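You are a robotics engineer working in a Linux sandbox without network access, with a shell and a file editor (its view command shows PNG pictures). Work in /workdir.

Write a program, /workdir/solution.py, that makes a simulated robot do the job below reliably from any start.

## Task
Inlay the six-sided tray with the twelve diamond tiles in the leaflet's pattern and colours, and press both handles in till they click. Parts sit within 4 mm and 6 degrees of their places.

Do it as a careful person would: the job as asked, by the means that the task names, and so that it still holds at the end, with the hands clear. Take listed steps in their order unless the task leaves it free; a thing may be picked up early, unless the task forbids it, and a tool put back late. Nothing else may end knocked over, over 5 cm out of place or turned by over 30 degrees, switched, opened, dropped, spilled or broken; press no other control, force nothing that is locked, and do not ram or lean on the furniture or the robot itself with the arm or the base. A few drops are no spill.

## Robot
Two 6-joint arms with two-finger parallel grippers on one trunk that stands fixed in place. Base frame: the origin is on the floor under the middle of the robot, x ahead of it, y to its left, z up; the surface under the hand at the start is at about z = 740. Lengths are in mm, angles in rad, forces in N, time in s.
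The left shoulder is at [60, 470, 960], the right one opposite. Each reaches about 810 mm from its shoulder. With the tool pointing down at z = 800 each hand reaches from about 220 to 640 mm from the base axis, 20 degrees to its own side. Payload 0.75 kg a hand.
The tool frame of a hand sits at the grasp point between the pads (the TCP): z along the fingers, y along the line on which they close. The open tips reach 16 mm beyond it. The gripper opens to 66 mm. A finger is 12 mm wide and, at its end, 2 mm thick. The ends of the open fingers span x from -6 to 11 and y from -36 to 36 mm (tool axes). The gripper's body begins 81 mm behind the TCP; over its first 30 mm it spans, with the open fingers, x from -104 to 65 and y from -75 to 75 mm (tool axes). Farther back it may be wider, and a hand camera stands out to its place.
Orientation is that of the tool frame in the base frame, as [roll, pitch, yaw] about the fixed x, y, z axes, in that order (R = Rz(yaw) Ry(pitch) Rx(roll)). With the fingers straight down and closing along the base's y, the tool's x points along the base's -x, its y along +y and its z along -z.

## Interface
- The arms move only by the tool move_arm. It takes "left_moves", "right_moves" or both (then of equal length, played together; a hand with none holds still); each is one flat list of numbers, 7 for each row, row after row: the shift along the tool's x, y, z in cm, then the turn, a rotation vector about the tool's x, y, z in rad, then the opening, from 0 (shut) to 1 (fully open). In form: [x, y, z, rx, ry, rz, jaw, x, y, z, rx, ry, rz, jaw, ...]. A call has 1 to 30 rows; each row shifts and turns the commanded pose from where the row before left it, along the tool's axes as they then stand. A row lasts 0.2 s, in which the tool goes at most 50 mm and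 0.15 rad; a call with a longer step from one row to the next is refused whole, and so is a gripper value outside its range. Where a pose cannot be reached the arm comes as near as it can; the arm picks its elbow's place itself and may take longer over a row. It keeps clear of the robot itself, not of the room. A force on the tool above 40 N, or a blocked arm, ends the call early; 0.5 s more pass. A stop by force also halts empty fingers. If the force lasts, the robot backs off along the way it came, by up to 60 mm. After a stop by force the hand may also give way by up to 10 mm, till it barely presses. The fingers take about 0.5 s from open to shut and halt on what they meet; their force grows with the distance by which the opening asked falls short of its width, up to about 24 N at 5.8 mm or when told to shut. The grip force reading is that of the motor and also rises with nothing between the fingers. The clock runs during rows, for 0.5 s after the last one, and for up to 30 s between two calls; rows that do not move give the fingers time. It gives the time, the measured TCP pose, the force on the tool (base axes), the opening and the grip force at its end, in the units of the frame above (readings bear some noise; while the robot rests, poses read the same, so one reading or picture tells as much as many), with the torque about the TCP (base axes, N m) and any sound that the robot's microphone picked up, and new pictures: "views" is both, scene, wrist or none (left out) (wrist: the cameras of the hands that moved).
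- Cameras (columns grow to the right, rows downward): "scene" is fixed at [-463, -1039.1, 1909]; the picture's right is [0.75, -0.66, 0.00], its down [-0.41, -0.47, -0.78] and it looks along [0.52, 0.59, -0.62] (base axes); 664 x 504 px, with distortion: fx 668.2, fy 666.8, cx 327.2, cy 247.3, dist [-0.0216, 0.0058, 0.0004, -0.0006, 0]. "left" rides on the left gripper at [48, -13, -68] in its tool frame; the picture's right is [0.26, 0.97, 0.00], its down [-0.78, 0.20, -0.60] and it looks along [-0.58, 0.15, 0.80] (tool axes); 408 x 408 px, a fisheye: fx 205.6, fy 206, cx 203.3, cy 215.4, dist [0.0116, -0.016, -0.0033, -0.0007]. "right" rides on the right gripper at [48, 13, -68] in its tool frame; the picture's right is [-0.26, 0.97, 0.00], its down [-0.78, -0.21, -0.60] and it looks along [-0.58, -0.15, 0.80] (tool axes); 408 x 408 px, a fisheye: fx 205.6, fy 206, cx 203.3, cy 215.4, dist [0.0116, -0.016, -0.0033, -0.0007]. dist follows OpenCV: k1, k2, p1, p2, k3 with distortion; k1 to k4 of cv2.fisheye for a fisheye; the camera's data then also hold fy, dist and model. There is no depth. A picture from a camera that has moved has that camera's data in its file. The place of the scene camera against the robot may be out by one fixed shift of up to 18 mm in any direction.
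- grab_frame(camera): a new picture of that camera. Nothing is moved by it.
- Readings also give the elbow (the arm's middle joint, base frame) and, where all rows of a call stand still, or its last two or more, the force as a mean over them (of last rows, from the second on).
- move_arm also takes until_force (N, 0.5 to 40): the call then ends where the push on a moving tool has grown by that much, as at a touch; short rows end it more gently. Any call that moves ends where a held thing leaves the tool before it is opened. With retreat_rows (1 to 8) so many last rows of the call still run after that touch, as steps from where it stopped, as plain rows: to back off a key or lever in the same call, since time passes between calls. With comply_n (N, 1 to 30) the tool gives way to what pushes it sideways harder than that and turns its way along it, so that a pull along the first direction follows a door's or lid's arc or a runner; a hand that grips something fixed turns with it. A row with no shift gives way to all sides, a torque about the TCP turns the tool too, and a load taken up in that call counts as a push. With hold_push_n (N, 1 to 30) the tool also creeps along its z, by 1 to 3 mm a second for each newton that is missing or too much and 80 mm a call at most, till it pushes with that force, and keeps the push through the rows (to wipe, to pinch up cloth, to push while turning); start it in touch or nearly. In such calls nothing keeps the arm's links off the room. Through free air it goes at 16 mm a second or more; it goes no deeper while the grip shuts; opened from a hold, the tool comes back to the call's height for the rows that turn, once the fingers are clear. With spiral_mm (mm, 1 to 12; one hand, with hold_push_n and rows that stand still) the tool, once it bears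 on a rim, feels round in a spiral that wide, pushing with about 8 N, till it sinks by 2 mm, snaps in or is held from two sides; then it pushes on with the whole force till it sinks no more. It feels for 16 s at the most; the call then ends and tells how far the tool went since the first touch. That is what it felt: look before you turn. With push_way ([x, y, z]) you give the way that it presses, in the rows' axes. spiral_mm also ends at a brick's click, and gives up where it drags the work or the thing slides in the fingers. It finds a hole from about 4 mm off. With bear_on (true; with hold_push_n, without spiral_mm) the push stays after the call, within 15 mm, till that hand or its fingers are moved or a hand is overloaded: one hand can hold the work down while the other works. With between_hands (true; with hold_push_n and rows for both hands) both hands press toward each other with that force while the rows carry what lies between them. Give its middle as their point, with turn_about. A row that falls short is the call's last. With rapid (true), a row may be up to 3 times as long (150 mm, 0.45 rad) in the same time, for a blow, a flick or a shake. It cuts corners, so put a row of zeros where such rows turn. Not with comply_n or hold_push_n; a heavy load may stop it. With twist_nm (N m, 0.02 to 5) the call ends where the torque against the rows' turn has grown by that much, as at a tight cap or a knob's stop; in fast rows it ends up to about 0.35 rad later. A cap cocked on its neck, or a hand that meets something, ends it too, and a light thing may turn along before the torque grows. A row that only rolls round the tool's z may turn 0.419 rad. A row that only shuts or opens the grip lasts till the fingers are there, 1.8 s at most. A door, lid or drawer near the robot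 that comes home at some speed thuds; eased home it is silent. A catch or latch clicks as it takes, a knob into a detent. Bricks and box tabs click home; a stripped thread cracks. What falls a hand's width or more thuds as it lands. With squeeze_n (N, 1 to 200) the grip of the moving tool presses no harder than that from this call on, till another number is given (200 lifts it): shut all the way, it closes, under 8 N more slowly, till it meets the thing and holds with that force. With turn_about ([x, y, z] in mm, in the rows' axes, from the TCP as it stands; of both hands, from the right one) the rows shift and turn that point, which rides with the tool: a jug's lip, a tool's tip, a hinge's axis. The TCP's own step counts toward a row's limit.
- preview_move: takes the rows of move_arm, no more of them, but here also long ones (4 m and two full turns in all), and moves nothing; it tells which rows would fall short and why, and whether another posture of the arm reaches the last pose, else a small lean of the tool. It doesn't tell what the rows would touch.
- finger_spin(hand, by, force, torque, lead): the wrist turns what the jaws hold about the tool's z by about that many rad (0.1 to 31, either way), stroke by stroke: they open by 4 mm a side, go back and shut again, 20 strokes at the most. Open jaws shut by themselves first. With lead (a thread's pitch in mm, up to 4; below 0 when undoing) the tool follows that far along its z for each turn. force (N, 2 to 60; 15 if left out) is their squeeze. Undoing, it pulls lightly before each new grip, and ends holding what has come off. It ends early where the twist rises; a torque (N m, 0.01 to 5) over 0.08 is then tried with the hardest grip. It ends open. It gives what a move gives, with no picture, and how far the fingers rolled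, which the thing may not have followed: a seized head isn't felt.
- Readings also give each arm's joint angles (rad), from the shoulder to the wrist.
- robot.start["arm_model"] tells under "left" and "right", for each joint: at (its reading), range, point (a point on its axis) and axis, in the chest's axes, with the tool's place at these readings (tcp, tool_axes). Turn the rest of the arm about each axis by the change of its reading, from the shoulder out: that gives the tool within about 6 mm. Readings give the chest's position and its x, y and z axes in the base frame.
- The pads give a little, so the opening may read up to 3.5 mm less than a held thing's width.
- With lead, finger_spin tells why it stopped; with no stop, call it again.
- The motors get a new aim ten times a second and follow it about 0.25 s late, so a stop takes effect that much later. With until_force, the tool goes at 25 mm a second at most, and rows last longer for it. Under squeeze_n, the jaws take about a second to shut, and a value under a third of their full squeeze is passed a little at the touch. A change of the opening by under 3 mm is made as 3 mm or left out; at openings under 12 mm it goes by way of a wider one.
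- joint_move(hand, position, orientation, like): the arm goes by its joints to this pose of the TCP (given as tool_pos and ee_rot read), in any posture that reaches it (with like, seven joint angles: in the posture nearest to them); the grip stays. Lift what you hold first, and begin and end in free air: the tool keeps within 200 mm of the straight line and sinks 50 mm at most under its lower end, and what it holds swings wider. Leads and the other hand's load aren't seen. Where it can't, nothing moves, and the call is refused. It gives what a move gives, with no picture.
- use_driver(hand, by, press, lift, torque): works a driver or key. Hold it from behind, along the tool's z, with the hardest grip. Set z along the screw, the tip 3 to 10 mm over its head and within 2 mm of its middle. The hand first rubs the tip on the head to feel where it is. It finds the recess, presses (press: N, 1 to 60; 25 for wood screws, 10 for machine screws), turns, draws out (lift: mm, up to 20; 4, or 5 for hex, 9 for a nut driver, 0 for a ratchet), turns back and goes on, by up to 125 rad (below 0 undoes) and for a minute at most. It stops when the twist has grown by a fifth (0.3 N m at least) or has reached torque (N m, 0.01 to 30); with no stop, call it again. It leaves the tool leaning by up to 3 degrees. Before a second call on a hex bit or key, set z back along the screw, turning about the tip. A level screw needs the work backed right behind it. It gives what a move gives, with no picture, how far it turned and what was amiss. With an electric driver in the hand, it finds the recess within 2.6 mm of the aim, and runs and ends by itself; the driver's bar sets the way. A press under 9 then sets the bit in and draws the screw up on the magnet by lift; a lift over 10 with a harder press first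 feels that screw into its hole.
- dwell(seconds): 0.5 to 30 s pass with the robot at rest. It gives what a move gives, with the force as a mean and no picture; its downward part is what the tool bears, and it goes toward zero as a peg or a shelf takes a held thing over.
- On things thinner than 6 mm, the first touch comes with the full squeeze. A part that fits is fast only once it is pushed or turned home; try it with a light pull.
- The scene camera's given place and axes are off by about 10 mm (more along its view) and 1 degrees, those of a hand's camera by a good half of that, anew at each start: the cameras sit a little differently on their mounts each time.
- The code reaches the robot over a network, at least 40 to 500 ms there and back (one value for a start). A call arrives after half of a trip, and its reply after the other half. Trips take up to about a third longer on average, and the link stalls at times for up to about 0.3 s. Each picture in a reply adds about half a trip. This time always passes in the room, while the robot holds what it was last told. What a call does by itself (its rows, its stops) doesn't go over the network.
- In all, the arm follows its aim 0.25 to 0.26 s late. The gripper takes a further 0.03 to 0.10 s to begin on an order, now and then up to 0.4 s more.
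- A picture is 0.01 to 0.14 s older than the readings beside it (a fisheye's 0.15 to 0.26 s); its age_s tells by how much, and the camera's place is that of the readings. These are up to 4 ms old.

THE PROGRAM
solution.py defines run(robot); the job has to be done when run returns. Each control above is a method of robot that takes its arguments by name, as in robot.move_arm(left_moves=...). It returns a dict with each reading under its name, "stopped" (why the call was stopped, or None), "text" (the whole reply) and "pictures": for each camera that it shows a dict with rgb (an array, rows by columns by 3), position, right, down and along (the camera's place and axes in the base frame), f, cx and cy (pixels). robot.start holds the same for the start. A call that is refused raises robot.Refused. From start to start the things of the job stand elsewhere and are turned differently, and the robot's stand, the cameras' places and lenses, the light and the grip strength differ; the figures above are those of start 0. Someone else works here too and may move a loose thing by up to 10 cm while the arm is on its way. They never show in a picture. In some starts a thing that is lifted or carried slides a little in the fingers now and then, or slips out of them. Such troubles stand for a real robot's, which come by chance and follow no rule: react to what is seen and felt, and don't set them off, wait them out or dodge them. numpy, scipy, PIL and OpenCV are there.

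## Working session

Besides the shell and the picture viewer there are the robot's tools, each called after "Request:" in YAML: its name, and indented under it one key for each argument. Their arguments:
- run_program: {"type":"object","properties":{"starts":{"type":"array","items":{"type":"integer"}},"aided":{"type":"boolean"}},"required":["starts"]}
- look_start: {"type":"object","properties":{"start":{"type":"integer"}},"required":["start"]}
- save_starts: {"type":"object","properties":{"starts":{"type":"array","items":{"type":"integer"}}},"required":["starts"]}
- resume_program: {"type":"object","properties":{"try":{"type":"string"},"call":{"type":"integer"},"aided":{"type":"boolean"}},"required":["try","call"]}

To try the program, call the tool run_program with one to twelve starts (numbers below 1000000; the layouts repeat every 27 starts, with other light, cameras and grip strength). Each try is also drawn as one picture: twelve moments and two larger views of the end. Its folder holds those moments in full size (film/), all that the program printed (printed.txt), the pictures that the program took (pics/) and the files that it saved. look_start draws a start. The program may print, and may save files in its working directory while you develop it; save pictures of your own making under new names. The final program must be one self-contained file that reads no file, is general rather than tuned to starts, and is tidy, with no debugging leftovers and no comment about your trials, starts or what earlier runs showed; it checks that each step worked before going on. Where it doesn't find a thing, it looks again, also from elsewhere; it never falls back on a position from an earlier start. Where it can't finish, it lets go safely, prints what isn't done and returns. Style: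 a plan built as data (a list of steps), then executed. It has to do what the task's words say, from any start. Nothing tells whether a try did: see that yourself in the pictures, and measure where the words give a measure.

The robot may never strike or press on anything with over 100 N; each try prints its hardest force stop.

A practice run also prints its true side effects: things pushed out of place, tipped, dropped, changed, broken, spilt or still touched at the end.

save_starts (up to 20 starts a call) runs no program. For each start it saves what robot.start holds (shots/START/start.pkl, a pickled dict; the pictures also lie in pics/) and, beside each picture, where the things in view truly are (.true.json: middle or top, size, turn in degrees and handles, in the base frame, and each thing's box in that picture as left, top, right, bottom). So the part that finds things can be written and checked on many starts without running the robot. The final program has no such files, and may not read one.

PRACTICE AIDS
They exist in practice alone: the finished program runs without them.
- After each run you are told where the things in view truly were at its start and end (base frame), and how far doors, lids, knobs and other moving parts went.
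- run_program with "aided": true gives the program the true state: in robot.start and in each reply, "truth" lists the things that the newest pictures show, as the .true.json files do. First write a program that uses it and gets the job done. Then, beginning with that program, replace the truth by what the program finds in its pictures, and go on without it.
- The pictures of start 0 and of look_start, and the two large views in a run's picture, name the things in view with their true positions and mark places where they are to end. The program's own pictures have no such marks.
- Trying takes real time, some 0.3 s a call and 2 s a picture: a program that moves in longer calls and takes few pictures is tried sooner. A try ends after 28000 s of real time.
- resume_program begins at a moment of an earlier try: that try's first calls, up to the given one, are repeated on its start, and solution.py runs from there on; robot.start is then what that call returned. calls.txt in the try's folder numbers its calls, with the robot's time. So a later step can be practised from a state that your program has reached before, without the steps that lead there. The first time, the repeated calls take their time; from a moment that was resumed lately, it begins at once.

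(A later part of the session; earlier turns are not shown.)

```bash
cd /workdir && ls && wc -l src/*.py && cat src/a_geom.py src/b_kin.py src/c_shapes.py
```

```text
__pycache__
an1.py
an2.py
an3.py
an4.py
an5.py
an6.py
build.sh
collect.py
core.py
data.py
dbg.py
dev.py
lib.py
mont.py
pics
plot.py
runs
shots
show.py
solution.py
src
start0
t1.py
t10.py
t2.py
t3.py
t4.py
t5.py
t6.py
t7.py
t8.py
t9.py
tr.py
tr2.py
v
vw.py
zoom.py
  115 src/a_geom.py
   55 src/b_kin.py
  294 src/c_shapes.py
  230 src/d_vision.py
  249 src/e_arm.py
  244 src/f_find.py
  270 src/g_bench.py
  106 src/h_plan.py
  101 src/i_job.py
 1664 total
"""Inlay the six-sided tray with twelve diamond tiles and press both handles in."""
import itertools
import math
from collections import namedtuple

import cv2
import numpy as np
from scipy.spatial.transform import Rotation

# ---------------------------------------------------------------- poses

HANDS = ("left", "right")
SIDE = {"left": 1.0, "right": -1.0}
UP = np.array([0.0, 0.0, 1.0])
DEG = math.pi / 180


def unit(v):
    v = np.asarray(v, float)
    return v / (np.linalg.norm(v, axis=-1, keepdims=True) + 1e-12)


def rot(v):
    return cv2.Rodrigues(np.array(v, float))[0]


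def rotvec(R):
    return Rotation.from_matrix(R).as_rotvec()


def rot_x(a):
    c, s = math.cos(a), math.sin(a)
    return np.array([[1, 0, 0], [0, c, -s], [0, s, c]])


def rot_y(a):
    c, s = math.cos(a), math.sin(a)
    return np.array([[c, 0, s], [0, 1, 0], [-s, 0, c]])


def rot_z(a):
    c, s = math.cos(a), math.sin(a)
    return np.array([[c, -s, 0], [s, c, 0], [0, 0, 1]])


def pose(p=(0, 0, 0), R=None):
    T = np.eye(4)
    T[:3, 3] = p
    if R is not None:
        T[:3, :3] = R
    return T


def flat_pose(x, y, z, yaw):
    return pose((x, y, z), rot_z(yaw))


def inv(T):
    return pose(-T[:3, :3].T @ T[:3, 3], T[:3, :3].T)


def apply(T, points):
    return np.asarray(points, float) @ T[:3, :3].T + T[:3, 3]


def shifted(T, d):
    return pose(T[:3, 3] + d, T[:3, :3])


def raised(T, height):
    return shifted(T, height * UP)


def nudged(T, d):
    """T shifted by d[:3] and turned about its own origin by d[3:], both in base axes."""
    return pose(T[:3, 3] + d[:3], rot(d[3:]) @ T[:3, :3])


def offset(T, T0):
    """The nudge that takes T0 to T."""
    return np.r_[T[:3, 3] - T0[:3, 3], rotvec(T[:3, :3] @ T0[:3, :3].T)]


def apart(T, T0):
    """The distance (mm) and the angle (degrees) between two poses."""
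    d = offset(T, T0)
    return np.linalg.norm(d[:3]), np.linalg.norm(d[3:]) / DEG


def twins(T):
    """A tile or a handle is the same after half a turn: both poses that this one stands for."""
    return np.array([T, T @ np.diag([-1.0, -1, 1, 1])])


def twin_near(T, T0):
    return max(twins(T), key=lambda twin: twin[:3, 0] @ T0[:3, 0])


def carried(poses, points):
    """The same points carried by each of many poses."""
    return points @ poses[:, :3, :3].transpose(0, 2, 1) + poses[:, None, :3, 3]


def yaw_of(T):
    return math.atan2(T[1, 0], T[0, 0])


def wrap(a, period=2 * math.pi):
    return (a + period / 2) % period - period / 2


def tool_axes(heading, lean):
    """Fingers down, leant so that they point along the heading, closing across it."""
    return rot_z(heading) @ rot_y(math.pi - lean)


# ---------------------------------------------------------------- arm

UPPER_ARM = np.array([60.0, 0.0, 300.0])
FOREARM, HAND_LENGTH = 300.0, 199.7
JOINT_LOW = np.array([-3.05, -1.81, 0.20, -3.05, -1.83, -3.05])
JOINT_HIGH = np.array([3.05, 1.2217, 3.10, 3.05, 2.19, 3.05])


def shoulder(hand):
    return np.array([60.0, 470.0 * SIDE[hand], 960.0])


def forward(hand, q, frames=False):
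    """Pose of the TCP; with frames also the joints' axes and a point on each."""
    R0 = rot_z(q[0])
    R2 = R0 @ rot_y(q[1] + q[2])
    R3 = R2 @ rot_z(q[3])
    R = R3 @ rot_y(q[4]) @ rot_z(q[5])
    base = shoulder(hand)
    elbow = base + R0 @ rot_y(q[1]) @ UPPER_ARM
    wrist = elbow + FOREARM * R2[:, 2]
    T = pose(wrist + HAND_LENGTH * R[:, 2], R)
    if not frames:
        return T
    axes = np.array([UP, R0[:, 1], R0[:, 1], R2[:, 2], R3[:, 1], R[:, 2]])
    return T, axes, np.array([base, base, elbow, wrist, wrist, wrist])


def jacobian(hand, q, point=None):
    T, axes, points = forward(hand, q, True)
    point = T[:3, 3] if point is None else point
    return np.vstack([np.cross(axes, point - points).T, axes.T])


def inverse(hand, T):
    """Joint angles for one pose or many, elbow up and wrist bent down; nan beyond the arm's length."""
    w = T[..., :3, 3] - HAND_LENGTH * T[..., :3, 2] - shoulder(hand)
    upper, crook = np.linalg.norm(UPPER_ARM), math.atan2(UPPER_ARM[0], UPPER_ARM[2])
    fold = ((w ** 2).sum(-1) - upper ** 2 - FOREARM ** 2) / (2 * upper * FOREARM)
    bend, waist = np.arccos(np.where(np.abs(fold) < 1, fold, np.nan)), np.arctan2(w[..., 1], w[..., 0])
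    first = (np.arctan2(np.hypot(w[..., 0], w[..., 1]), w[..., 2])
             - np.arctan2(FOREARM * np.sin(bend), upper + FOREARM * np.cos(bend)))
    cw, sw, cp, sp = np.cos(waist), np.sin(waist), np.cos(first + bend), np.sin(first + bend)
    forearm = np.stack([cw * cp, sw * cp, -sp, -sw, cw, 0 * cw, cw * sp, sw * sp, cp], -1)
    M = forearm.reshape(w.shape + (3,)) @ T[..., :3, :3]
    return np.stack([waist, first - crook, bend + crook, np.arctan2(M[..., 1, 2], M[..., 0, 2]),
                     np.arccos(np.clip(M[..., 2, 2], -1, 1)), np.arctan2(M[..., 2, 1], -M[..., 2, 0])], -1)


def joint_room(q):
    """How far (rad) postures are from the joints' ends, a stretched elbow and a straight wrist."""
    ends = np.minimum(q - JOINT_LOW, JOINT_HIGH - q).min(-1)
    return np.nan_to_num(np.min([ends, (q[..., 2] - 0.35) * 0.35, (q[..., 4] - 0.15) * 0.6], 0), nan=-1.0)


# ---------------------------------------------------------------- the things' shapes

TABLE_TOP, BOARD_TOP, BOARD_HALF = 740.0, 755.0, (175.0, 430.0)
TRAY_ON_BOARD = 20.0                        # the tray's middle lies this far beyond the board's
RIM_OUT, RIM_IN, RIM_TOP, FLOOR = 112.5, 97.7, 20.0, 8.0
LUG_HALF, LUG_OUT, LUG_TOP = 54.0, 136.8, 20.2
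HOLE_X, HOLE_Y, HOLE_RADIUS = 36.0, 124.75, 3.25
TILE_LONG, TILE_SHORT, TILE_THICK = 47.8, 27.6, 12.0      # half diagonals
TILE_WIDTH = 2 * TILE_LONG * TILE_SHORT / math.hypot(TILE_LONG, TILE_SHORT)
TILE_CORNERS = np.array([[TILE_LONG, 0], [0, TILE_SHORT], [-TILE_LONG, 0], [0, -TILE_SHORT]])


def hexagon(apothem):
    a = np.arange(6) * 60 * DEG
    return np.c_[np.cos(a), np.sin(a)] * apothem / math.cos(30 * DEG)


def rectangle(x0, x1, y0, y1):
    (x0, x1), (y0, y1) = sorted((x0, x1)), sorted((y0, y1))
    return np.array([[x0, y0], [x1, y0], [x1, y1], [x0, y1]], float)


def at_height(outline, z):
    return np.c_[outline, np.full(len(outline), z)]


def side_normals(outline):
    """Outward normals of a counter-clockwise outline."""
    d = unit(np.roll(outline, -1, 0) - outline)
    return np.c_[d[:, 1], -d[:, 0]]


def prism(outline, z0, z1):
    """A convex solid as planes (n, c): inside is where n.x + c < 0."""
    n = side_normals(outline)
    return np.vstack([np.c_[n, np.zeros(len(n)), -(n * outline).sum(1)], [0, 0, 1, -z1], [0, 0, -1, z0]])


def placed(solid, T):
    return solid @ inv(T)


def blocked(eye, points, solids):
    """Which points a solid hides from the eye."""
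    hidden = np.zeros(len(points), bool)
    ray = points - eye
    end = 1 - 0.7 / np.linalg.norm(ray, axis=1)
    for solid in solids:
        start, rate = solid[:, :3] @ eye + solid[:, 3], ray @ solid[:, :3].T
        t = -start / np.where(np.abs(rate) < 1e-9, 1e-9, rate)
        enter = np.where(rate < 0, t, 0).max(1)
        hidden |= enter < np.minimum(np.where(rate >= 0, t, 1).min(1), end)
    return hidden


# A row of an edge table: point, direction, way out of its face, outward normal of the wall
# it belongs to, whether that wall has to show (1), be hidden (-1) or either (0), the sign of
# the step in brightness on the way out (0: any), and the number of the edge.
POINT, ALONG, OUT, WALL, FACING, STEP, EDGE = slice(0, 3), slice(3, 6), slice(6, 9), slice(9, 12), 12, 13, 14


def edge(a, b, out, wall=(0, 0, 0), facing=0, step=0, spacing=3.0, trim=2.5):
    a, b = np.asarray(a, float), np.asarray(b, float)
    length = np.linalg.norm(b - a)
    t = np.linspace(trim, length - trim, max(2, int(length / spacing)))
    rest = np.r_[unit(b - a), out, wall, facing, step, 0]
    return np.c_[a + t[:, None] * unit(b - a), np.tile(rest, (len(t), 1))]


def edge_table(edges):
    for number, rows in enumerate(edges):
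        rows[:, EDGE] = number
    return np.vstack(edges)


def outline_sides(outline, z):
    corners = at_height(outline, z)
    return zip(corners, np.roll(corners, -1, 0), at_height(side_normals(outline), 0))


def moved_edges(edges, T):
    out = edges.copy()
    out[:, POINT] = apply(T, edges[:, POINT])
    for part in (ALONG, OUT, WALL):
        out[:, part] = edges[:, part] @ T[:3, :3].T
    return out


def tray_edges():
    edges = []
    drop = (RIM_TOP - FLOOR) * UP
    outer = [side for side in outline_sides(hexagon(RIM_OUT), RIM_TOP) if abs(side[2][1]) < 0.9]
    for s in (1, -1):
        lug = rectangle(-LUG_HALF, LUG_HALF, s * RIM_OUT, s * LUG_OUT)
        outer += [side for side in outline_sides(lug, LUG_TOP) if side[2][1] * s > -0.5]
        for x in (-HOLE_X, HOLE_X):
            a = np.arange(8) * 45 * DEG
            ring = np.c_[np.cos(a), np.sin(a), 0 * a]
            edges.append(np.c_[[x, s * HOLE_Y, LUG_TOP] + HOLE_RADIUS * ring, np.cross(UP, ring), ring,
                               np.tile([0, 0, 0, 0, 1, 0], (8, 1))])
    for a, b, n in outer:
        edges += [edge(a, b, n, n, -1, 1), edge(a, b, n, n, 1, -1)]
    for a, b, n in outline_sides(hexagon(RIM_IN), RIM_TOP):
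        edges += [edge(a, b, -n, -n, 1, -1), edge(a - drop, b - drop, -n, -n, 1, 1)]
    return edge_table(edges)


def tray_solids():
    outer, inner = hexagon(RIM_OUT), hexagon(RIM_IN)
    walls = [np.array([inner[k - 1], outer[k - 1], outer[k], inner[k]]) for k in range(6)]
    return [prism(wall, 0, RIM_TOP) for wall in walls]


TRAY_EDGES, TRAY_SOLIDS = tray_edges(), tray_solids()
TILE_EDGES = edge_table([edge(a, b, n, n, trim=4) for a, b, n in outline_sides(TILE_CORNERS, 0)])
TILE_SOLID = prism(TILE_CORNERS, -TILE_THICK, 0)          # a tile's frame lies in its top face

# A handle's frame lies in the middle of its bar, x along the bar, the pegs pointing to -z.
BAR_HALF, BAR_RADIUS, POST_RADIUS, COLLAR_RADIUS = 52.0, 6.0, 4.0, 7.0
COLLAR_TOP, COLLAR_DEPTH, PEG_DEPTH = 27.0, 30.0, 39.0
HANDLE_RODS = [((-BAR_HALF, 0, 0), (BAR_HALF, 0, 0), BAR_RADIUS)] + [
    ((x, 0, -top), (x, 0, -bottom), radius) for x in (-HOLE_X, HOLE_X) for top, bottom, radius in
    [(5, COLLAR_TOP, POST_RADIUS), (COLLAR_TOP, COLLAR_DEPTH, COLLAR_RADIUS), (COLLAR_DEPTH, PEG_DEPTH, 3.0)]]
HANDLE_RODS = [(np.array(a, float), np.array(b, float), radius) for a, b, radius in HANDLE_RODS]


def handle_edges(eye):
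    """The outline of a handle as seen from this place in its frame."""
    edges = []
    for a, b, radius in HANDLE_RODS:
        axis, rows = unit(b - a), []
        across = unit(np.cross(axis, eye - a))
        for n in (across, -across):
            rows.append(edge(a + radius * n, b + radius * n, n, spacing=2, trim=1))
        for end, way in ((a, -axis), (b, axis)):
            behind = np.cross(across, axis) * -np.sign(way @ (eye - end))
            for angle in np.linspace(-60, 60, 5) * DEG:
                n = behind * math.cos(angle) + across * math.sin(angle)
                rows.append(np.r_[end + radius * n, np.cross(axis, n), unit(n + way), np.zeros(6)][None])
        edges.append(np.vstack(rows))
    edges = edge_table(edges)
    ray, keep = unit(edges[:, POINT] + edges[:, OUT] - eye), np.ones(len(edges), bool)
    for number, (a, b, radius) in enumerate(HANDLE_RODS):
        spine = np.linspace(a, b, int(np.linalg.norm(b - a) / 2) + 2) - eye
        gap = np.sqrt(np.maximum((spine ** 2).sum(1) - (ray @ spine.T) ** 2, 0)).min(1)
        slim = radius if number % 3 != 2 else radius * (0.3 + 0.7 * abs(unit(eye - a)[2]))
        keep &= (gap > slim) | (edges[:, EDGE] == number)
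    return edges[keep]


# The hand, in tool axes. The frame's x is put through the middle of the fingertips.
TIP, TIP_HALF, JAW_OPEN = 16.0, 5.2, 66.0
FINGER_END = np.array([[5.2, 0, 16], [-5.2, 0, 16], [-5.2, 1.5, 16], [11.5, 23, -24], [-19.5, 23, -24],
                       [11.5, 3.5, -24], [-19.5, 4, -24]])
FINGER_ROOT = np.array([[11.5, 23, -22], [-19.5, 23, -24], [11.5, 3.5, -24], [-19.5, 4, -24], [17, 32, -27],
                        [-20, 36, -30], [19, 36, -45], [20, 12, -45], [-38, 9, -75], [-38, 45, -75],
                        [22, 9, -75], [22, 42, -70]])


def finger_edges(width):
    """The outline of both fingertips as the hand's camera sees it."""
    edges = []
    for s in (1, -1):
        near, far = np.array([TIP_HALF, s * (width / 2 + 0.1), TIP]), np.array([-TIP_HALF, s * width / 2, TIP - 0.3])
        edges += [edge(near, far, UP, step=1, spacing=0.8, trim=2),
                  edge(far, far + [-14.24, 4 * s, -40], [0, -s, 0], step=1, spacing=2),
                  edge(near, near + [3.3, 12.47 * s, -22], [1, s / 2, 0], step=1, spacing=1.5)]
    return edge_table(edges)


def both_fingers(points, width):
    return [(points + [0, width / 2, 0]) * [1, s, 1] for s in (1, -1)]



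def hull_points(corners, count):
    """Points along the lines between all the corners of a convex part."""
    a, b = np.triu_indices(len(corners), 1)
    return np.unique(np.linspace(corners[a], corners[b], count).reshape(-1, 3).round(1), axis=0)


def box_points(xs, ys, zs, count=7):
    points = np.array(list(itertools.product(*(np.linspace(*ends, count) for ends in (xs, ys, zs)))))
    return points[((points == points.min(0)) | (points == points.max(0))).sum(1) > 0]


FINGER_POINTS = hull_points(FINGER_END, 13)
TIP_POINTS = FINGER_POINTS[FINGER_POINTS[:, 2] > TIP - 10]
SHANK_POINTS = np.vstack([FINGER_POINTS[FINGER_POINTS[:, 2] <= TIP - 10][::2], hull_points(FINGER_ROOT, 3)])
BODY_POINTS = np.vstack([box_points((-108, 61), (-75, 75), (-111, -81)), box_points((25, 62), (-35, 35), (-85, -55), 3),
                         box_points((-50, 50), (-50, 50), (-240, -111), 4)])


def hand_parts(width):
    """The hand's points part by part, each with the room it needs beside and below it."""
    return [(np.vstack(both_fingers(TIP_POINTS, width)), 2, -0.6),
            (np.vstack(both_fingers(SHANK_POINTS, width)), 3, 2.0), (BODY_POINTS, 10, 5.0)]


# A slot of the pattern is named by its bearing from the tray's middle: the outer ones lie
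# in the tray's corners, the inner ones make a star between them.
OUTER_RADIUS, INNER_RADIUS, TILE_LEVEL = 84.5, 48.8, FLOOR + TILE_THICK
SLOTS = (60, -60, 180, 0, 120, -120, 30, -30, 90, -90, 150, -150)          # in the leaflet's order
COLOURS, LIES = ("blue", "green", "cream"), (30, 90, 150)


def is_outer(slot):
    return slot % 60 == 0


def lie_of(slot):
    """The direction of the slot's long diagonal; the tiles that lie one way share a colour."""
    return (slot + 90 * is_outer(slot)) % 180


def slot_pose(slot, outward=0.0):
    radius = (OUTER_RADIUS if is_outer(slot) else INNER_RADIUS) + outward
    return flat_pose(radius * math.cos(slot * DEG), radius * math.sin(slot * DEG), TILE_LEVEL, lie_of(slot) * DEG)


def lug_pose(side):
    """The place of a handle that is pressed home."""
    return pose((0, side * HOLE_Y, LUG_TOP + COLLAR_DEPTH))


# The leaflet's frame lies on the table under its middle, x away from the reader.
LEAFLET_HALF, LEAFLET_FOOT, LEAFLET_RIDGE, LEAFLET_TOP = 210.0, 96.5, 38.3, 265.0
DRAWINGS = [(69.7, -126.2, 0.37, 0.38), (77.7, 25.1, 0.39, 0.47)]      # middle and scales, up the sheet and across


def leaflet_faces(T):
    return [apply(T, [(foot, -LEAFLET_HALF, 0), (foot, LEAFLET_HALF, 0), (LEAFLET_RIDGE, LEAFLET_HALF, LEAFLET_TOP),
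                      (LEAFLET_RIDGE, -LEAFLET_HALF, LEAFLET_TOP)]) for foot in (-LEAFLET_FOOT, LEAFLET_FOOT)]


def drawn(points):
    """Where the leaflet's two drawings of the finished tray show these points of it."""
    slope = unit([LEAFLET_FOOT + LEAFLET_RIDGE, 0, LEAFLET_TOP])
    return np.vstack([np.outer(up + up_scale * points[:, 0], slope) + np.outer(across + scale * points[:, 1], [0, 1, 0])
                      for up, across, up_scale, scale in DRAWINGS]) - [LEAFLET_FOOT, 0, 0]


def fixture_faces(board, tray):
    """The upper faces of the board with its cleats and handle blocks, and of the tray."""
    on_board = [at_height(rectangle(-BOARD_HALF[0], BOARD_HALF[0], -BOARD_HALF[1], BOARD_HALF[1]), 0)]
    on_tray, outer, inner = [at_height(hexagon(RIM_OUT), FLOOR)], hexagon(RIM_OUT), hexagon(RIM_IN)
    for k in range(6):
        foot = LUG_OUT if k % 3 == 1 else RIM_OUT
        on_tray += [at_height(np.array([inner[k - 1], outer[k - 1], outer[k], inner[k]]), RIM_TOP),
                    at_height(rectangle(foot, foot + 13, -36, 36), 12) @ rot_z((30 + 60 * k) * DEG).T]
    for s in (1, -1):
        on_tray.append(at_height(rectangle(-LUG_HALF, LUG_HALF, s * RIM_OUT, s * LUG_OUT), LUG_TOP))
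        on_board.append(at_height(rectangle(121, 149, s * 280, s * 380), 12))
    return [apply(board, face) for face in on_board] + [apply(tray, face) for face in on_tray]


class Relief:
    """The height of whatever stands on the table, millimetre by millimetre."""
    CORNER, SIZE = np.array([100, -850]), np.array([1100, 1700])

    def __init__(self, faces):
        self.layers = {0: np.full(self.SIZE, TABLE_TOP, np.float32)}
        for face in faces:
            outline = face[:, :2] - self.CORNER
            low, high = (np.clip(ends, 0, self.SIZE - 1).astype(int) for ends in (outline.min(0), outline.max(0) + 2))
            if (high > low).all():
                mask = np.zeros(high - low, np.uint8)
                cv2.fillConvexPoly(mask, np.round((outline - low)[:, ::-1]).astype(np.int32), 1)
                a, b, c = np.linalg.lstsq(np.c_[outline - low, np.ones(len(face))], face[:, 2], rcond=None)[0]
                rows, cols = np.indices(mask.shape)
                patch = self.layers[0][low[0]:high[0], low[1]:high[1]]
                np.maximum(patch, mask * np.minimum(a * rows + b * cols + c, face[:, 2].max()), out=patch)

    def height(self, points, room=0):
        """The greatest height within this distance of each point."""
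        if room not in self.layers:
            self.layers[room] = cv2.dilate(self.layers[0], np.ones((2 * room + 1, 2 * room + 1), np.uint8))
        cells = np.clip(np.round(points[..., :2] - self.CORNER).astype(int), 0, self.SIZE - 1)
        return self.layers[room][cells[..., 0], cells[..., 1]]

    def clearance(self, poses, parts):
        """For each pose, how far the parts that it carries could sink before one lacks its room."""
        gaps = []
        for points, beside, below in parts:
            points = carried(poses, points)
            gaps.append((points[..., 2] - self.height(points, beside)).min(1) - below)
        return np.min(gaps, 0)

    def rested(self, poses, points, radii=0.0):
        """The poses let down, or lifted, till the points that they carry just touch."""
        points, poses = carried(poses, points), poses.copy()
        poses[:, 2, 3] -= (points[..., 2] - radii - self.height(points)).min(1)
        return poses
```

```bash
cd /workdir && cat src/d_vision.py src/e_arm.py
```

```text
# ---------------------------------------------------------------- pictures and edge fitting


class View:
    """A picture with its lens and the best known pose of its camera."""

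    def __init__(self, picture):
        self.rgb = np.asarray(picture["rgb"], np.float32)
        self.focal = np.array([picture["f"], picture.get("fy", picture["f"])])
        self.centre = np.array([picture["cx"], picture["cy"]])
        self.dist = np.asarray(picture["dist"], float)
        self.fisheye = picture["model"] == "fisheye"
        u, _, vt = np.linalg.svd(np.array([picture["right"], picture["down"], picture["along"]]).T)
        self.read = pose(picture["position"], u @ vt)
        self.T = self.read.copy()
        rows, cols = np.indices(self.rgb.shape[:2])
        radius = np.hypot(cols - self.centre[0], rows - self.centre[1])
        self.lit = (radius < (214 if self.fisheye else 1e4)).astype(np.float32)
        self.usable, self.maps = self.lit.copy(), {}

    def project(self, points, T=None):
        T = self.T if T is None else T
        c, k = (np.asarray(points, float) - T[:3, 3]) @ T[:3, :3], self.dist
        if self.fisheye:
            r = np.hypot(c[..., 0], c[..., 1]) + 1e-9
            t = np.arctan2(r, c[..., 2])
            s = np.minimum(t, 1.3) ** 2
            xy = c[..., :2] * (t * (1 + s * (k[0] + s * (k[1] + s * (k[2] + s * k[3])))) / r)[..., None]
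        else:
            xy = c[..., :2] / np.maximum(c[..., 2:], 1.0)
            s = np.minimum((xy ** 2).sum(-1, keepdims=True), 2.0)
            xy = xy * (1 + s * (k[0] + s * k[1]))
        return xy * self.focal + self.centre

    def sample(self, uv, image=None):
        uv = np.asarray(uv, np.float32)
        grid = uv.reshape(len(uv), -1, 2)
        values = cv2.remap(self.rgb if image is None else image, grid, None, cv2.INTER_LINEAR)
        return values.reshape(uv.shape[:-1] + values.shape[2:])

    def cover(self, points, T=None, grow=1):
        """Leaves out the part of the picture that the hull of these points takes up."""
        a, b = np.triu_indices(len(points), 1)
        mask = np.zeros(self.usable.shape, np.uint8)
        uv = self.project(np.vstack([points, (points[a] + points[b]) / 2]), T)
        cv2.fillConvexPoly(mask, cv2.convexHull(np.round(uv).astype(np.int32)), 1)
        self.usable[cv2.dilate(mask, np.ones((3, 3), np.uint8), iterations=grow) > 0] = 0

    def sees(self, uv):
        return self.sample(uv, self.usable) > 0.99

    def tints(self):
        """Red and blue against green, and green itself, as logarithms."""
        light = np.log(cv2.GaussianBlur(self.rgb, (0, 0), 0.6) + 6)
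        return light[..., 0] - light[..., 1], light[..., 2] - light[..., 1], light[..., 1]

    def evidence(self, stuff):
        """For each pixel: 1 where it looks like this stuff, -1 where not, 0 where it is hidden."""
        if stuff not in self.maps:
            self.maps[stuff] = likeness(self, stuff).astype(np.float32) * 2 - 1
        return self.maps[stuff] * self.usable


def ramp(x, low, high):
    return np.clip((x - low) / (high - low), 0, 1)


def board_tint(views):
    """The tint of the board's wood in one camera's pictures: the measure for all other colours."""
    tints = np.vstack([np.stack(view.tints(), -1)[(view.usable > 0) & (view.rgb.max(2) < 245)] for view in views])
    tint = np.array([0.2, -0.38])
    for reach in (0.2, 0.12, 0.07, 0.05):
        tint = np.median(tints[(np.linalg.norm(tints[:, :2] - tint, axis=1) < reach) & (tints[:, 2] > 4.2), :2], 0)
    return tint


def likeness(view, stuff):
    red, blue, light = view.tints()
    red, blue, burnt = red - view.arm.tint[0], blue - view.arm.tint[1], ramp(view.rgb.max(2), 240, 250)
    if stuff == "blue":
        return ramp(blue - red, 0.7, 0.88)
    if stuff == "green":
        return ramp(-red - blue, 0.13, 0.24) * ramp(-red, 0.12, 0.22) * (1 - ramp(view.rgb[..., 0], 225, 245))
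    if stuff == "cream":
        plain = ramp(blue - red, 0.17, 0.27) * ramp(blue - red, 0.5, 0.42) * ramp(np.abs(red + blue - 0.04), 0.15, 0.09)
        return plain + burnt * (ramp(blue, 0.09, 0.16) * ramp(blue, 0.44, 0.36) - plain)
    if stuff == "walnut":
        return ramp(red + 0.65 * blue, 0.05, 0.11) * ramp(red, -0.16, -0.08)
    brass = (ramp(-blue, 0.1, 0.3) * ramp(red, -0.26, -0.16)).astype(np.float32)
    disc = cv2.getStructuringElement(cv2.MORPH_ELLIPSE, (15, 15))
    gleam = ramp(cv2.morphologyEx(light, cv2.MORPH_TOPHAT, disc), 0.08, 0.22)
    return np.maximum(brass, gleam * cv2.dilate(cv2.blur(brass, (3, 3)), disc[2:-2, 2:-2]) * ramp(red, -0.3, -0.24))


def agreement(views, stuff, points):
    """The mean evidence at sets of points (one set a row), summed over the views."""
    return sum(view.sample(view.project(points), view.evidence(stuff)).mean(1) for view in views)


def scattered(poses, sizes, rng):
    """Poses nudged at random; sizes are in mm and degrees, along the base's axes."""
    d, poses = rng.normal(size=(len(poses), 6)) * sizes, poses.copy()
    poses[:, :3, 3] += d[:, :3]
    poses[:, :3, :3] = Rotation.from_rotvec(d[:, 3:] * DEG).as_matrix() @ poses[:, :3, :3]
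    return poses


def search(rate, starts, sizes, count=300, rounds=10, settle=None):
    """The best pose, and its rating, that a shrinking random search finds from these starts."""
    rng, poses, sizes = np.random.default_rng(0), np.array(starts), np.array(sizes, float)
    for k in range(rounds):
        poses = np.vstack([poses, scattered(poses[np.arange(count) % len(poses)], sizes * 0.75 ** k, rng)])
        poses = settle(poses) if settle else poses
        rating = rate(poses)
        order = np.argsort(-rating)[:max(3, count // (8 + 4 * k))]
        poses = poses[order]
    return poses[0], float(rating[order[0]])


def seeds(views, stuff, centre, half, blur, least, spacing, most=8):
    """Places, on the level of the centre, around which the views show much of this stuff."""
    x, y = np.meshgrid(*(np.arange(-h, h + 1, 3.0) for h in half), indexing="ij")
    points = np.stack([x, y, 0 * x], -1) + centre
    total, weight = 0, 1e-3
    for view in views:
        uv = view.project(points)
        near = (200 / np.linalg.norm(points - view.T[:3, 3], axis=2)) ** 3
        total = total + near * view.sample(uv, view.evidence(stuff) + view.usable) / 2
        weight = weight + near * view.sample(uv, view.usable)
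    amount, found = cv2.GaussianBlur(total / weight, (0, 0), blur / 3), []
    while len(found) < most and amount.max() > least:
        found.append(points[np.unravel_index(amount.argmax(), amount.shape)])
        amount[np.linalg.norm(points - found[-1], axis=2) < spacing] = 0
    return found


def shown_edges(view, edges, solids=()):
    """The rows of an edge table (base frame) that the view should show."""
    eye = view.T[:3, 3]
    to_eye = unit(eye - edges[:, POINT])
    facing = (to_eye * edges[:, WALL]).sum(1)
    keep = np.where(edges[:, FACING] > 0, facing > 0.3, (facing < -0.02) | (edges[:, FACING] == 0))
    keep &= view.sees(view.project(edges[:, POINT]))
    edges = edges[keep]
    return edges[~blocked(eye, edges[:, POINT] + 0.3 * UP, solids)] if len(edges) else edges


def find_steps(view, edges, reach, judge=None):
    """Looks across each edge sample, up to reach pixels, for the step that it should make.

    judge(view, edges, inner, outer) rates a step by the pixels just inside and outside it.
    Gives the places found, the edges' normals in the picture, and a weight for each.
    """
    p = edges[:, POINT]
    uv = view.project(p)
    along = unit(view.project(p + 0.1 * edges[:, ALONG]) - uv)
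    normal = np.c_[along[:, 1], -along[:, 0]]
    normal *= np.sign(((view.project(p + 0.1 * edges[:, OUT]) - uv) * normal).sum(1))[:, None]
    s = np.arange(-round(2 * reach) - 6, round(2 * reach) + 7) / 2
    line = uv[:, None] + s[None, :, None] * normal[:, None]
    profile = sum(view.sample(line + k * along[:, None]) for k in (-1, 0, 1)) / 3
    slope = (profile[:, 4:] + 2 * profile[:, 3:-1] - 2 * profile[:, 1:-3] - profile[:, :-4])[:, 3:-3] / 4
    s, clear = s[5:-5], view.sees(line)
    clear = clear[:, 1:-9] & clear[:, 9:-1]
    strength = np.linalg.norm(slope, axis=2)
    step = edges[:, STEP, None]
    strength = np.where(step != 0, np.maximum(step * slope.sum(2) / math.sqrt(3), 0), strength)
    score = np.sqrt(strength / (profile[:, 5:-5].mean(2) + 40)) * np.exp(-0.7 * (s / reach) ** 2) * clear
    if judge:
        score = score * judge(view, edges, line[:, 1:-9], line[:, 9:-1])
    peak = (strength[:, 1:-1] >= strength[:, :-2]) & (strength[:, 1:-1] > strength[:, 2:])
    score = score[:, 1:-1] * peak
    rows, best = np.arange(len(p)), score.argmax(1)
    a, b, c = (strength[rows, best + k] for k in range(3))
    where = s[best + 1] + 0.25 * np.clip((a - c) / np.minimum(a - 2 * b + c, -1e-6), -1, 1)
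    weight = np.clip((score[rows, best] - 0.08) / 0.2, 0, 1) * (b > 3)
    return uv + where[:, None] * normal, normal, weight


def sensitivity(view, points, normal, pivot):
    """Pixels along each normal for a nudge of the points about the pivot."""
    uv = view.project(points)
    g = np.stack([((view.project(points + 0.05 * e) - uv) * normal).sum(1) / 0.05 for e in np.eye(3)], 1)
    return uv, np.c_[g, np.cross(points - pivot, g)]


def spread(shift, turn, T=np.eye(4)):
    """Information matrix of a pose known to shift (mm) and turn (degrees) along the axes of T."""
    axes = np.kron(np.eye(2), T[:3, :3])
    return axes @ np.diag(1 / np.r_[np.ones(3) * shift, np.ones(3) * turn * DEG] ** 2) @ axes.T


class Fit:
    """A fitted pose: T, its information, and how many edge samples were sought and met."""

    def __init__(self, T, info, sought, met, sides):
        self.T, self.info, self.sought, self.met, self.sides = T, info, sought, met, sides
        self.share, self.merit = met / max(sought, 1), met - 0.6 * sought


def fit_edges(views, edges, T, info, reaches, solids=(), judge=None, start=None):
    """Moves a body from its expected pose T (information info) till its edges lie on those seen.

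    edges is the body's edge table, or gives it for the eye's place in the body's frame.
    """
    expected, T = T, T if start is None else start
    for reach in reaches:
        found = []
        for view in views:
            rows = edges(apply(inv(T), view.T[:3, 3])) if callable(edges) else edges
            rows = shown_edges(view, moved_edges(rows, T), solids(T) if callable(solids) else solids)
            if len(rows):
                uv, normal, weight = find_steps(view, rows, reach, judge)
                found.append((view, apply(inv(T), rows[:, POINT]), uv, normal, weight, rows[:, EDGE].astype(int)))
        for scale in np.maximum(np.array([0.6, 0.35, 0.2, 0.15]) * reach, 0.45):
            total, pull = info.copy(), info @ offset(expected, T)
            sought, met, sides = 0, 0, np.zeros(4)
            for view, local, uv, normal, weight, number in found:
                now, J = sensitivity(view, apply(T, local), normal, T[:3, 3])
                miss = ((uv - now) * normal).sum(1)
                w = weight / (1 + (miss / scale) ** 2) ** 2 / (1.0 + 0.25 * scale ** 2)
                total += J.T @ (J * w[:, None])
                pull += J.T @ (w * miss)
                good = (weight > 0.2) & (np.abs(miss) < 0.9)
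                sought, met = sought + len(w), met + int(good.sum())
                sides += np.bincount(number[good], minlength=4)[:4]
            T = nudged(T, np.linalg.solve(total, pull))
    return Fit(T, total, sought, met, sides)


# ---------------------------------------------------------------- driving the arms

JOINT_SIGN = {"left": np.array([-1, 1, 1, -1, 1, -1]), "right": np.ones(6)}
CAMERA_MOUNT = {"left": pose((43.5, -12.65, -68.0), rot((-0.5448, -0.4189, 1.2639))),
                "right": pose((43.5, 12.6, -67.5), rot((-0.4491, -0.5835, 1.7592)))}
# A joint rests off its command by its sag under load, and trails it by its friction.
JOINT_SAG = np.array([0, 22, 9, 0, 1.5, 0]) / 1000
JOINT_TRAIL = np.array([4.5, 12, 6, 2, 2.5, 4]) / 1000
JOINT_SLACK = np.array([0.6, 0.8, 1.2, 1.5, 1.5, 3.0]) / 1000       # misses too small to chase

# The errors of an arm's readings: of its joints, of the hand on the wrist, of the shoulder's
# place, and a remainder at the hand that holds only near the present posture.
JOINTS, HAND, BASE, LOCAL = (slice(k, k + 6) for k in range(0, 24, 6))
ERROR_SIZE = np.r_[np.array([1.5, 0.8, 0.8, 3, 2, 2]) * DEG, [1.5] * 3, [0.6 * DEG] * 3,
                   [4] * 3, [1.2 * DEG] * 3, [0.9] * 3, [0.3 * DEG] * 3]
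FINGERTIP_OFFSET = np.array([3.8, 0, -0.5, 0, 0, 0])


class Trouble(Exception):
    """A step did not work out."""


class Arm:
    """One arm, steered by its joints so that their friction can be allowed for."""

    def __init__(self, rig, hand, first):
        self.rig, self.hand, self.side = rig, hand, SIDE[hand]
        self.part = slice(first, first + len(ERROR_SIZE))
        self.mount, self.tint = CAMERA_MOUNT[hand], None
        self.sag, self.trail, self.way = JOINT_SAG.copy(), JOINT_TRAIL.copy(), np.zeros(6)
        self.jaw, self.sent, self.synced = JAW_OPEN, None, False
        self.load, self.grip = None, None           # what the hand holds, and how
        self.q = self.read_joints()

    def reading(self, name):
        return self.rig.now[f"{self.hand}_{name}"]

    def read_joints(self):
        """The joint readings, sharpened by the reading of the tool's pose."""
        q = np.array(self.reading("joint angles"))[[0, 1, 3, 4, 5, 6]] * JOINT_SIGN[self.hand]
        read = pose(self.reading("tool_pos"), Rotation.from_euler("xyz", self.reading("ee_rot")).as_matrix())
        scale = 1 / np.r_[[0.25] * 3, [0.0007] * 3]
        J = jacobian(self.hand, q) * scale[:, None]
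        return q + np.linalg.solve(J.T @ J + np.eye(6) / 0.0005 ** 2, J.T @ (offset(read, forward(self.hand, q)) * scale))

    def note_readings(self):
        q = self.read_joints()
        self.rig.fade(slice(self.part.start + LOCAL.start, self.part.stop), ERROR_SIZE[LOCAL],
                      math.exp(-np.linalg.norm(q - self.q) / 0.6))
        self.q = q

    def errors(self):
        """The joints' errors, and those of the base and the hand as transforms."""
        x, at = self.rig.state[self.part], pose(shoulder(self.hand))
        return x[JOINTS], nudged(at, x[BASE]) @ inv(at), nudged(np.eye(4), x[HAND] + x[LOCAL] + FINGERTIP_OFFSET)

    def tool(self, q=None):
        """Where the hand truly is at these joint readings."""
        joints, base, hand = self.errors()
        return base @ forward(self.hand, (self.q if q is None else q) + joints) @ hand

    def solver(self):
        """A function that gives the joint readings at which the hand truly has a pose."""
        joints, base, hand = self.errors()
        base, hand = inv(base), inv(hand)
        return lambda T: inverse(self.hand, base @ T @ hand) - joints

    def error_effect(self, point):
        """The nudge about a point that each of the arm's errors gives to what the hand carries."""
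        def about(centre, axes):
            return np.block([[axes, np.cross(axes.T, point - centre).T], [np.zeros((3, 3)), axes]])
        T = self.tool()
        at_hand = about(T[:3, 3], T[:3, :3])
        return np.hstack([jacobian(self.hand, self.q, point), at_hand, about(shoulder(self.hand), np.eye(3)), at_hand])

    def sync(self, q):
        """Goes to a posture in free air by a call that makes the commanded pose known."""
        self.sent = q - self.sag
        T = forward(self.hand, self.sent)
        self.rig.call("joint_move", hand=self.hand, position=T[:3, 3].tolist(),
                      orientation=Rotation.from_matrix(T[:3, :3]).as_euler("xyz").tolist(),
                      like=np.insert(self.sent * JOINT_SIGN[self.hand], 2, 0).tolist())
        self.synced = True

    def path_between(self, origin, goal, pace):
        """Postures, one a row, that ease the hand to the goal with its height changing evenly."""
        start, end = forward(self.hand, origin), forward(self.hand, goal)
        length = max(np.linalg.norm(end[:3, 3] - start[:3, 3]), 330 * np.abs(goal - origin).max())
        count, path = math.ceil(1.5 * length / pace) + 1, []
        for t in np.arange(1, count + 1) / count:
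            t = t * t * (3 - 2 * t)
            q = origin + t * (goal - origin)
            T = forward(self.hand, q)
            T[2, 3] = start[2, 3] + t * (end[2, 3] - start[2, 3])
            level = inverse(self.hand, T)
            path.append(level if np.abs(level - q).max() < 0.35 else q)
        return path

    def rows_along(self, path):
        """The rows that lead the joints through these postures, each pushed by its lag."""
        rows, last, self.way = [], self.q.copy(), np.zeros(6)
        for q in path:
            turning = np.abs(q - last) > JOINT_SLACK
            self.way[turning] = np.sign(q - last)[turning]
            last[turning] = q[turning]
            command = q - self.sag + self.way * self.trail
            T, end = forward(self.hand, self.sent), forward(self.hand, command)
            turn = rotvec(T[:3, :3].T @ end[:3, :3])
            count = math.ceil(max(np.linalg.norm(end[:3, 3] - T[:3, 3]) / 48, np.linalg.norm(turn) / 0.145, 1))
            for k in range(count):
                axes = T[:3, :3] @ rot(turn * k / count)
                rows.append([*(axes.T @ (end[:3, 3] - T[:3, 3]) / (10 * count)), *(turn / count), self.jaw / JAW_OPEN])
            self.sent = command
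        return rows

    def still_row(self):
        return [0, 0, 0, 0, 0, 0, self.jaw / JAW_OPEN]

    def learn_lag(self, earlier_way, moved):
        """Takes up how the joints just driven came to rest; turning back tells of their friction."""
        miss = (self.q - self.sent - self.sag + self.way * self.trail) * np.abs(self.way)
        turned_back = (self.way * earlier_way < 0) & (moved < 0.1)
        self.sag += np.where(turned_back, 0.4, 0.75) * miss
        self.trail = np.clip(self.trail - 0.2 * turned_back * self.way * miss, 0.5 * JOINT_TRAIL, 1.6 * JOINT_TRAIL)

    def go(self, T, pace=30.0, within=None, free=True):
        """Moves the hand to a true pose; with within (mm) it keeps correcting till it is that near."""
        for _ in range(6 if within else 1):
            self.rig.move({self: T}, pace, free)
            miss = offset(T, self.tool())
            if within and np.linalg.norm(np.r_[miss[:3], 60 * miss[3:]]) < within:
                break
            pace = min(pace, 6.0)
        return miss

    def set_jaw(self, width, **options):
        self.jaw = float(np.clip(width, 0, JAW_OPEN))
        self.rig.play({self: [self.still_row()] * 2}, **options)
        return self.reading("width")

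    def look(self):
        """A new picture from the hand's camera, without the parts that the hand takes up."""
        reply = self.rig.play({self: [self.still_row()]}, views="wrist")
        view = View(reply["pictures"].get(self.hand) or self.rig.robot.grab_frame(camera=self.hand)["pictures"][self.hand])
        view.arm, view.q, view.width = self, self.q.copy(), self.reading("width")
        self.frame(view)
        return view

    def frame(self, view):
        """Gives a view its pose by what is now known of the arm."""
        view.T = self.tool(view.q) @ self.mount
        self.frame_mask(view)

    def frame_mask(self, view):
        view.usable = view.lit.copy()
        view.usable[345:] = 0
        for part in both_fingers(FINGER_END, view.width) + both_fingers(FINGER_ROOT, view.width):
            view.cover(part, self.mount)


class Rig:
    """The robot, with a running estimate of its errors and of the tray's place (x, y, yaw)."""

    def __init__(self, robot):
        self.robot, self.now = robot, robot.start
        sizes = np.r_[np.zeros(3), ERROR_SIZE, ERROR_SIZE]
        self.state, self.doubt = np.zeros(len(sizes)), np.diag(sizes ** 2)
        self.arms = [Arm(self, hand, 3 + k * len(ERROR_SIZE)) for k, hand in enumerate(HANDS)]

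    def fade(self, part, sizes, keep):
        self.state[part] *= keep
        self.doubt[part, :] *= keep
        self.doubt[:, part] *= keep
        self.doubt[part, part] += np.diag((1 - keep ** 2) * sizes ** 2)

    def call(self, name, **arguments):
        try:
            self.now = getattr(self.robot, name)(**arguments)
        except self.robot.Refused as refusal:
            raise Trouble(f"a move was refused: {refusal}")
        for arm in self.arms:
            arm.note_readings()
        return self.now

    def play(self, rows, **options):
        """Plays rows, for one arm or both; a stop leaves the commanded poses unknown."""
        count = max(len(r) for r in rows.values())
        for first in range(0, count, 30):
            moves = {f"{arm.hand}_moves": np.ravel((r + [arm.still_row()] * count)[first:min(first + 30, count)]).tolist()
                     for arm, r in rows.items()}
            reply = self.call("move_arm", **moves, **options)
            if reply["stopped"]:
                for arm in rows:
                    arm.sent, arm.synced = arm.q - arm.sag, False
                raise Trouble(f"a move was stopped: {reply['stopped']}")
        return reply

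    def move(self, targets, pace=30.0, free=True):
        """Moves hands to true poses, or postures. Lags are learnt only from free moves."""
        rows, before = {}, {}
        for arm, target in targets.items():
            goal = arm.solver()(target) if target.ndim == 2 else target
            if joint_room(goal) < -0.01:
                raise Trouble(f"a pose is beyond the {arm.hand} arm's reach")
            before[arm] = arm.way.copy(), np.abs(goal - arm.q)
            rows[arm] = arm.rows_along(arm.path_between(arm.q, goal, pace)) + [arm.still_row()]
        self.play(rows)
        for arm in targets if free else ():
            arm.learn_lag(*before[arm])

    @property
    def tray(self):
        x, y, yaw = self.state[:3]
        return flat_pose(x, y, BOARD_TOP, yaw)

    def unsettle_tray(self, shift, turn):
        self.doubt[:3, :3] += np.diag(np.array([shift, shift, turn * DEG]) ** 2)

    def sighting(self, view):
        """How the tray's pose as a view gives it follows from the state, and how doubtful it is."""
        J = np.zeros((6, len(self.state)))
        J[[0, 1, 5], [0, 1, 2]] = 1
        J[:, view.arm.part] = -view.arm.error_effect(self.tray[:3, 3])
        return J, J @ self.doubt @ J.T + np.linalg.inv(spread(0.15, 0.05))

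    def learn_from(self, view, fit):
        """Takes up a fit of the tray that was made with the doubt that sighting gave."""
        J, doubt = self.sighting(view)
        gain = self.doubt @ J.T @ np.linalg.inv(doubt)
        self.state += gain @ offset(fit.T, self.tray)
        self.doubt -= gain @ (doubt - np.linalg.inv(fit.info)) @ gain.T
        view.arm.frame(view)

    def learn_level(self, view, fit, level):
        """Takes up a fit of a thing if its height and tilt suit this pose of one that lies flat."""
        J = np.zeros((3, len(self.state)))
        J[:, view.arm.part] = -view.arm.error_effect(fit.T[:3, 3])[2:5]
        miss = offset(fit.T, level)[2:5]
        doubt = J @ self.doubt @ J.T + (np.linalg.inv(fit.info) + np.linalg.inv(spread(0.5, 0.3)))[2:5, 2:5]
        if miss @ np.linalg.solve(doubt, miss) > 16:
            return False
        gain, seen = self.doubt @ J.T @ np.linalg.inv(doubt), inv(view.T) @ fit.T
        self.state += gain @ miss
        self.doubt -= gain @ doubt @ gain.T
        view.arm.frame(view)
        fit.T = view.T @ seen
        return True
```

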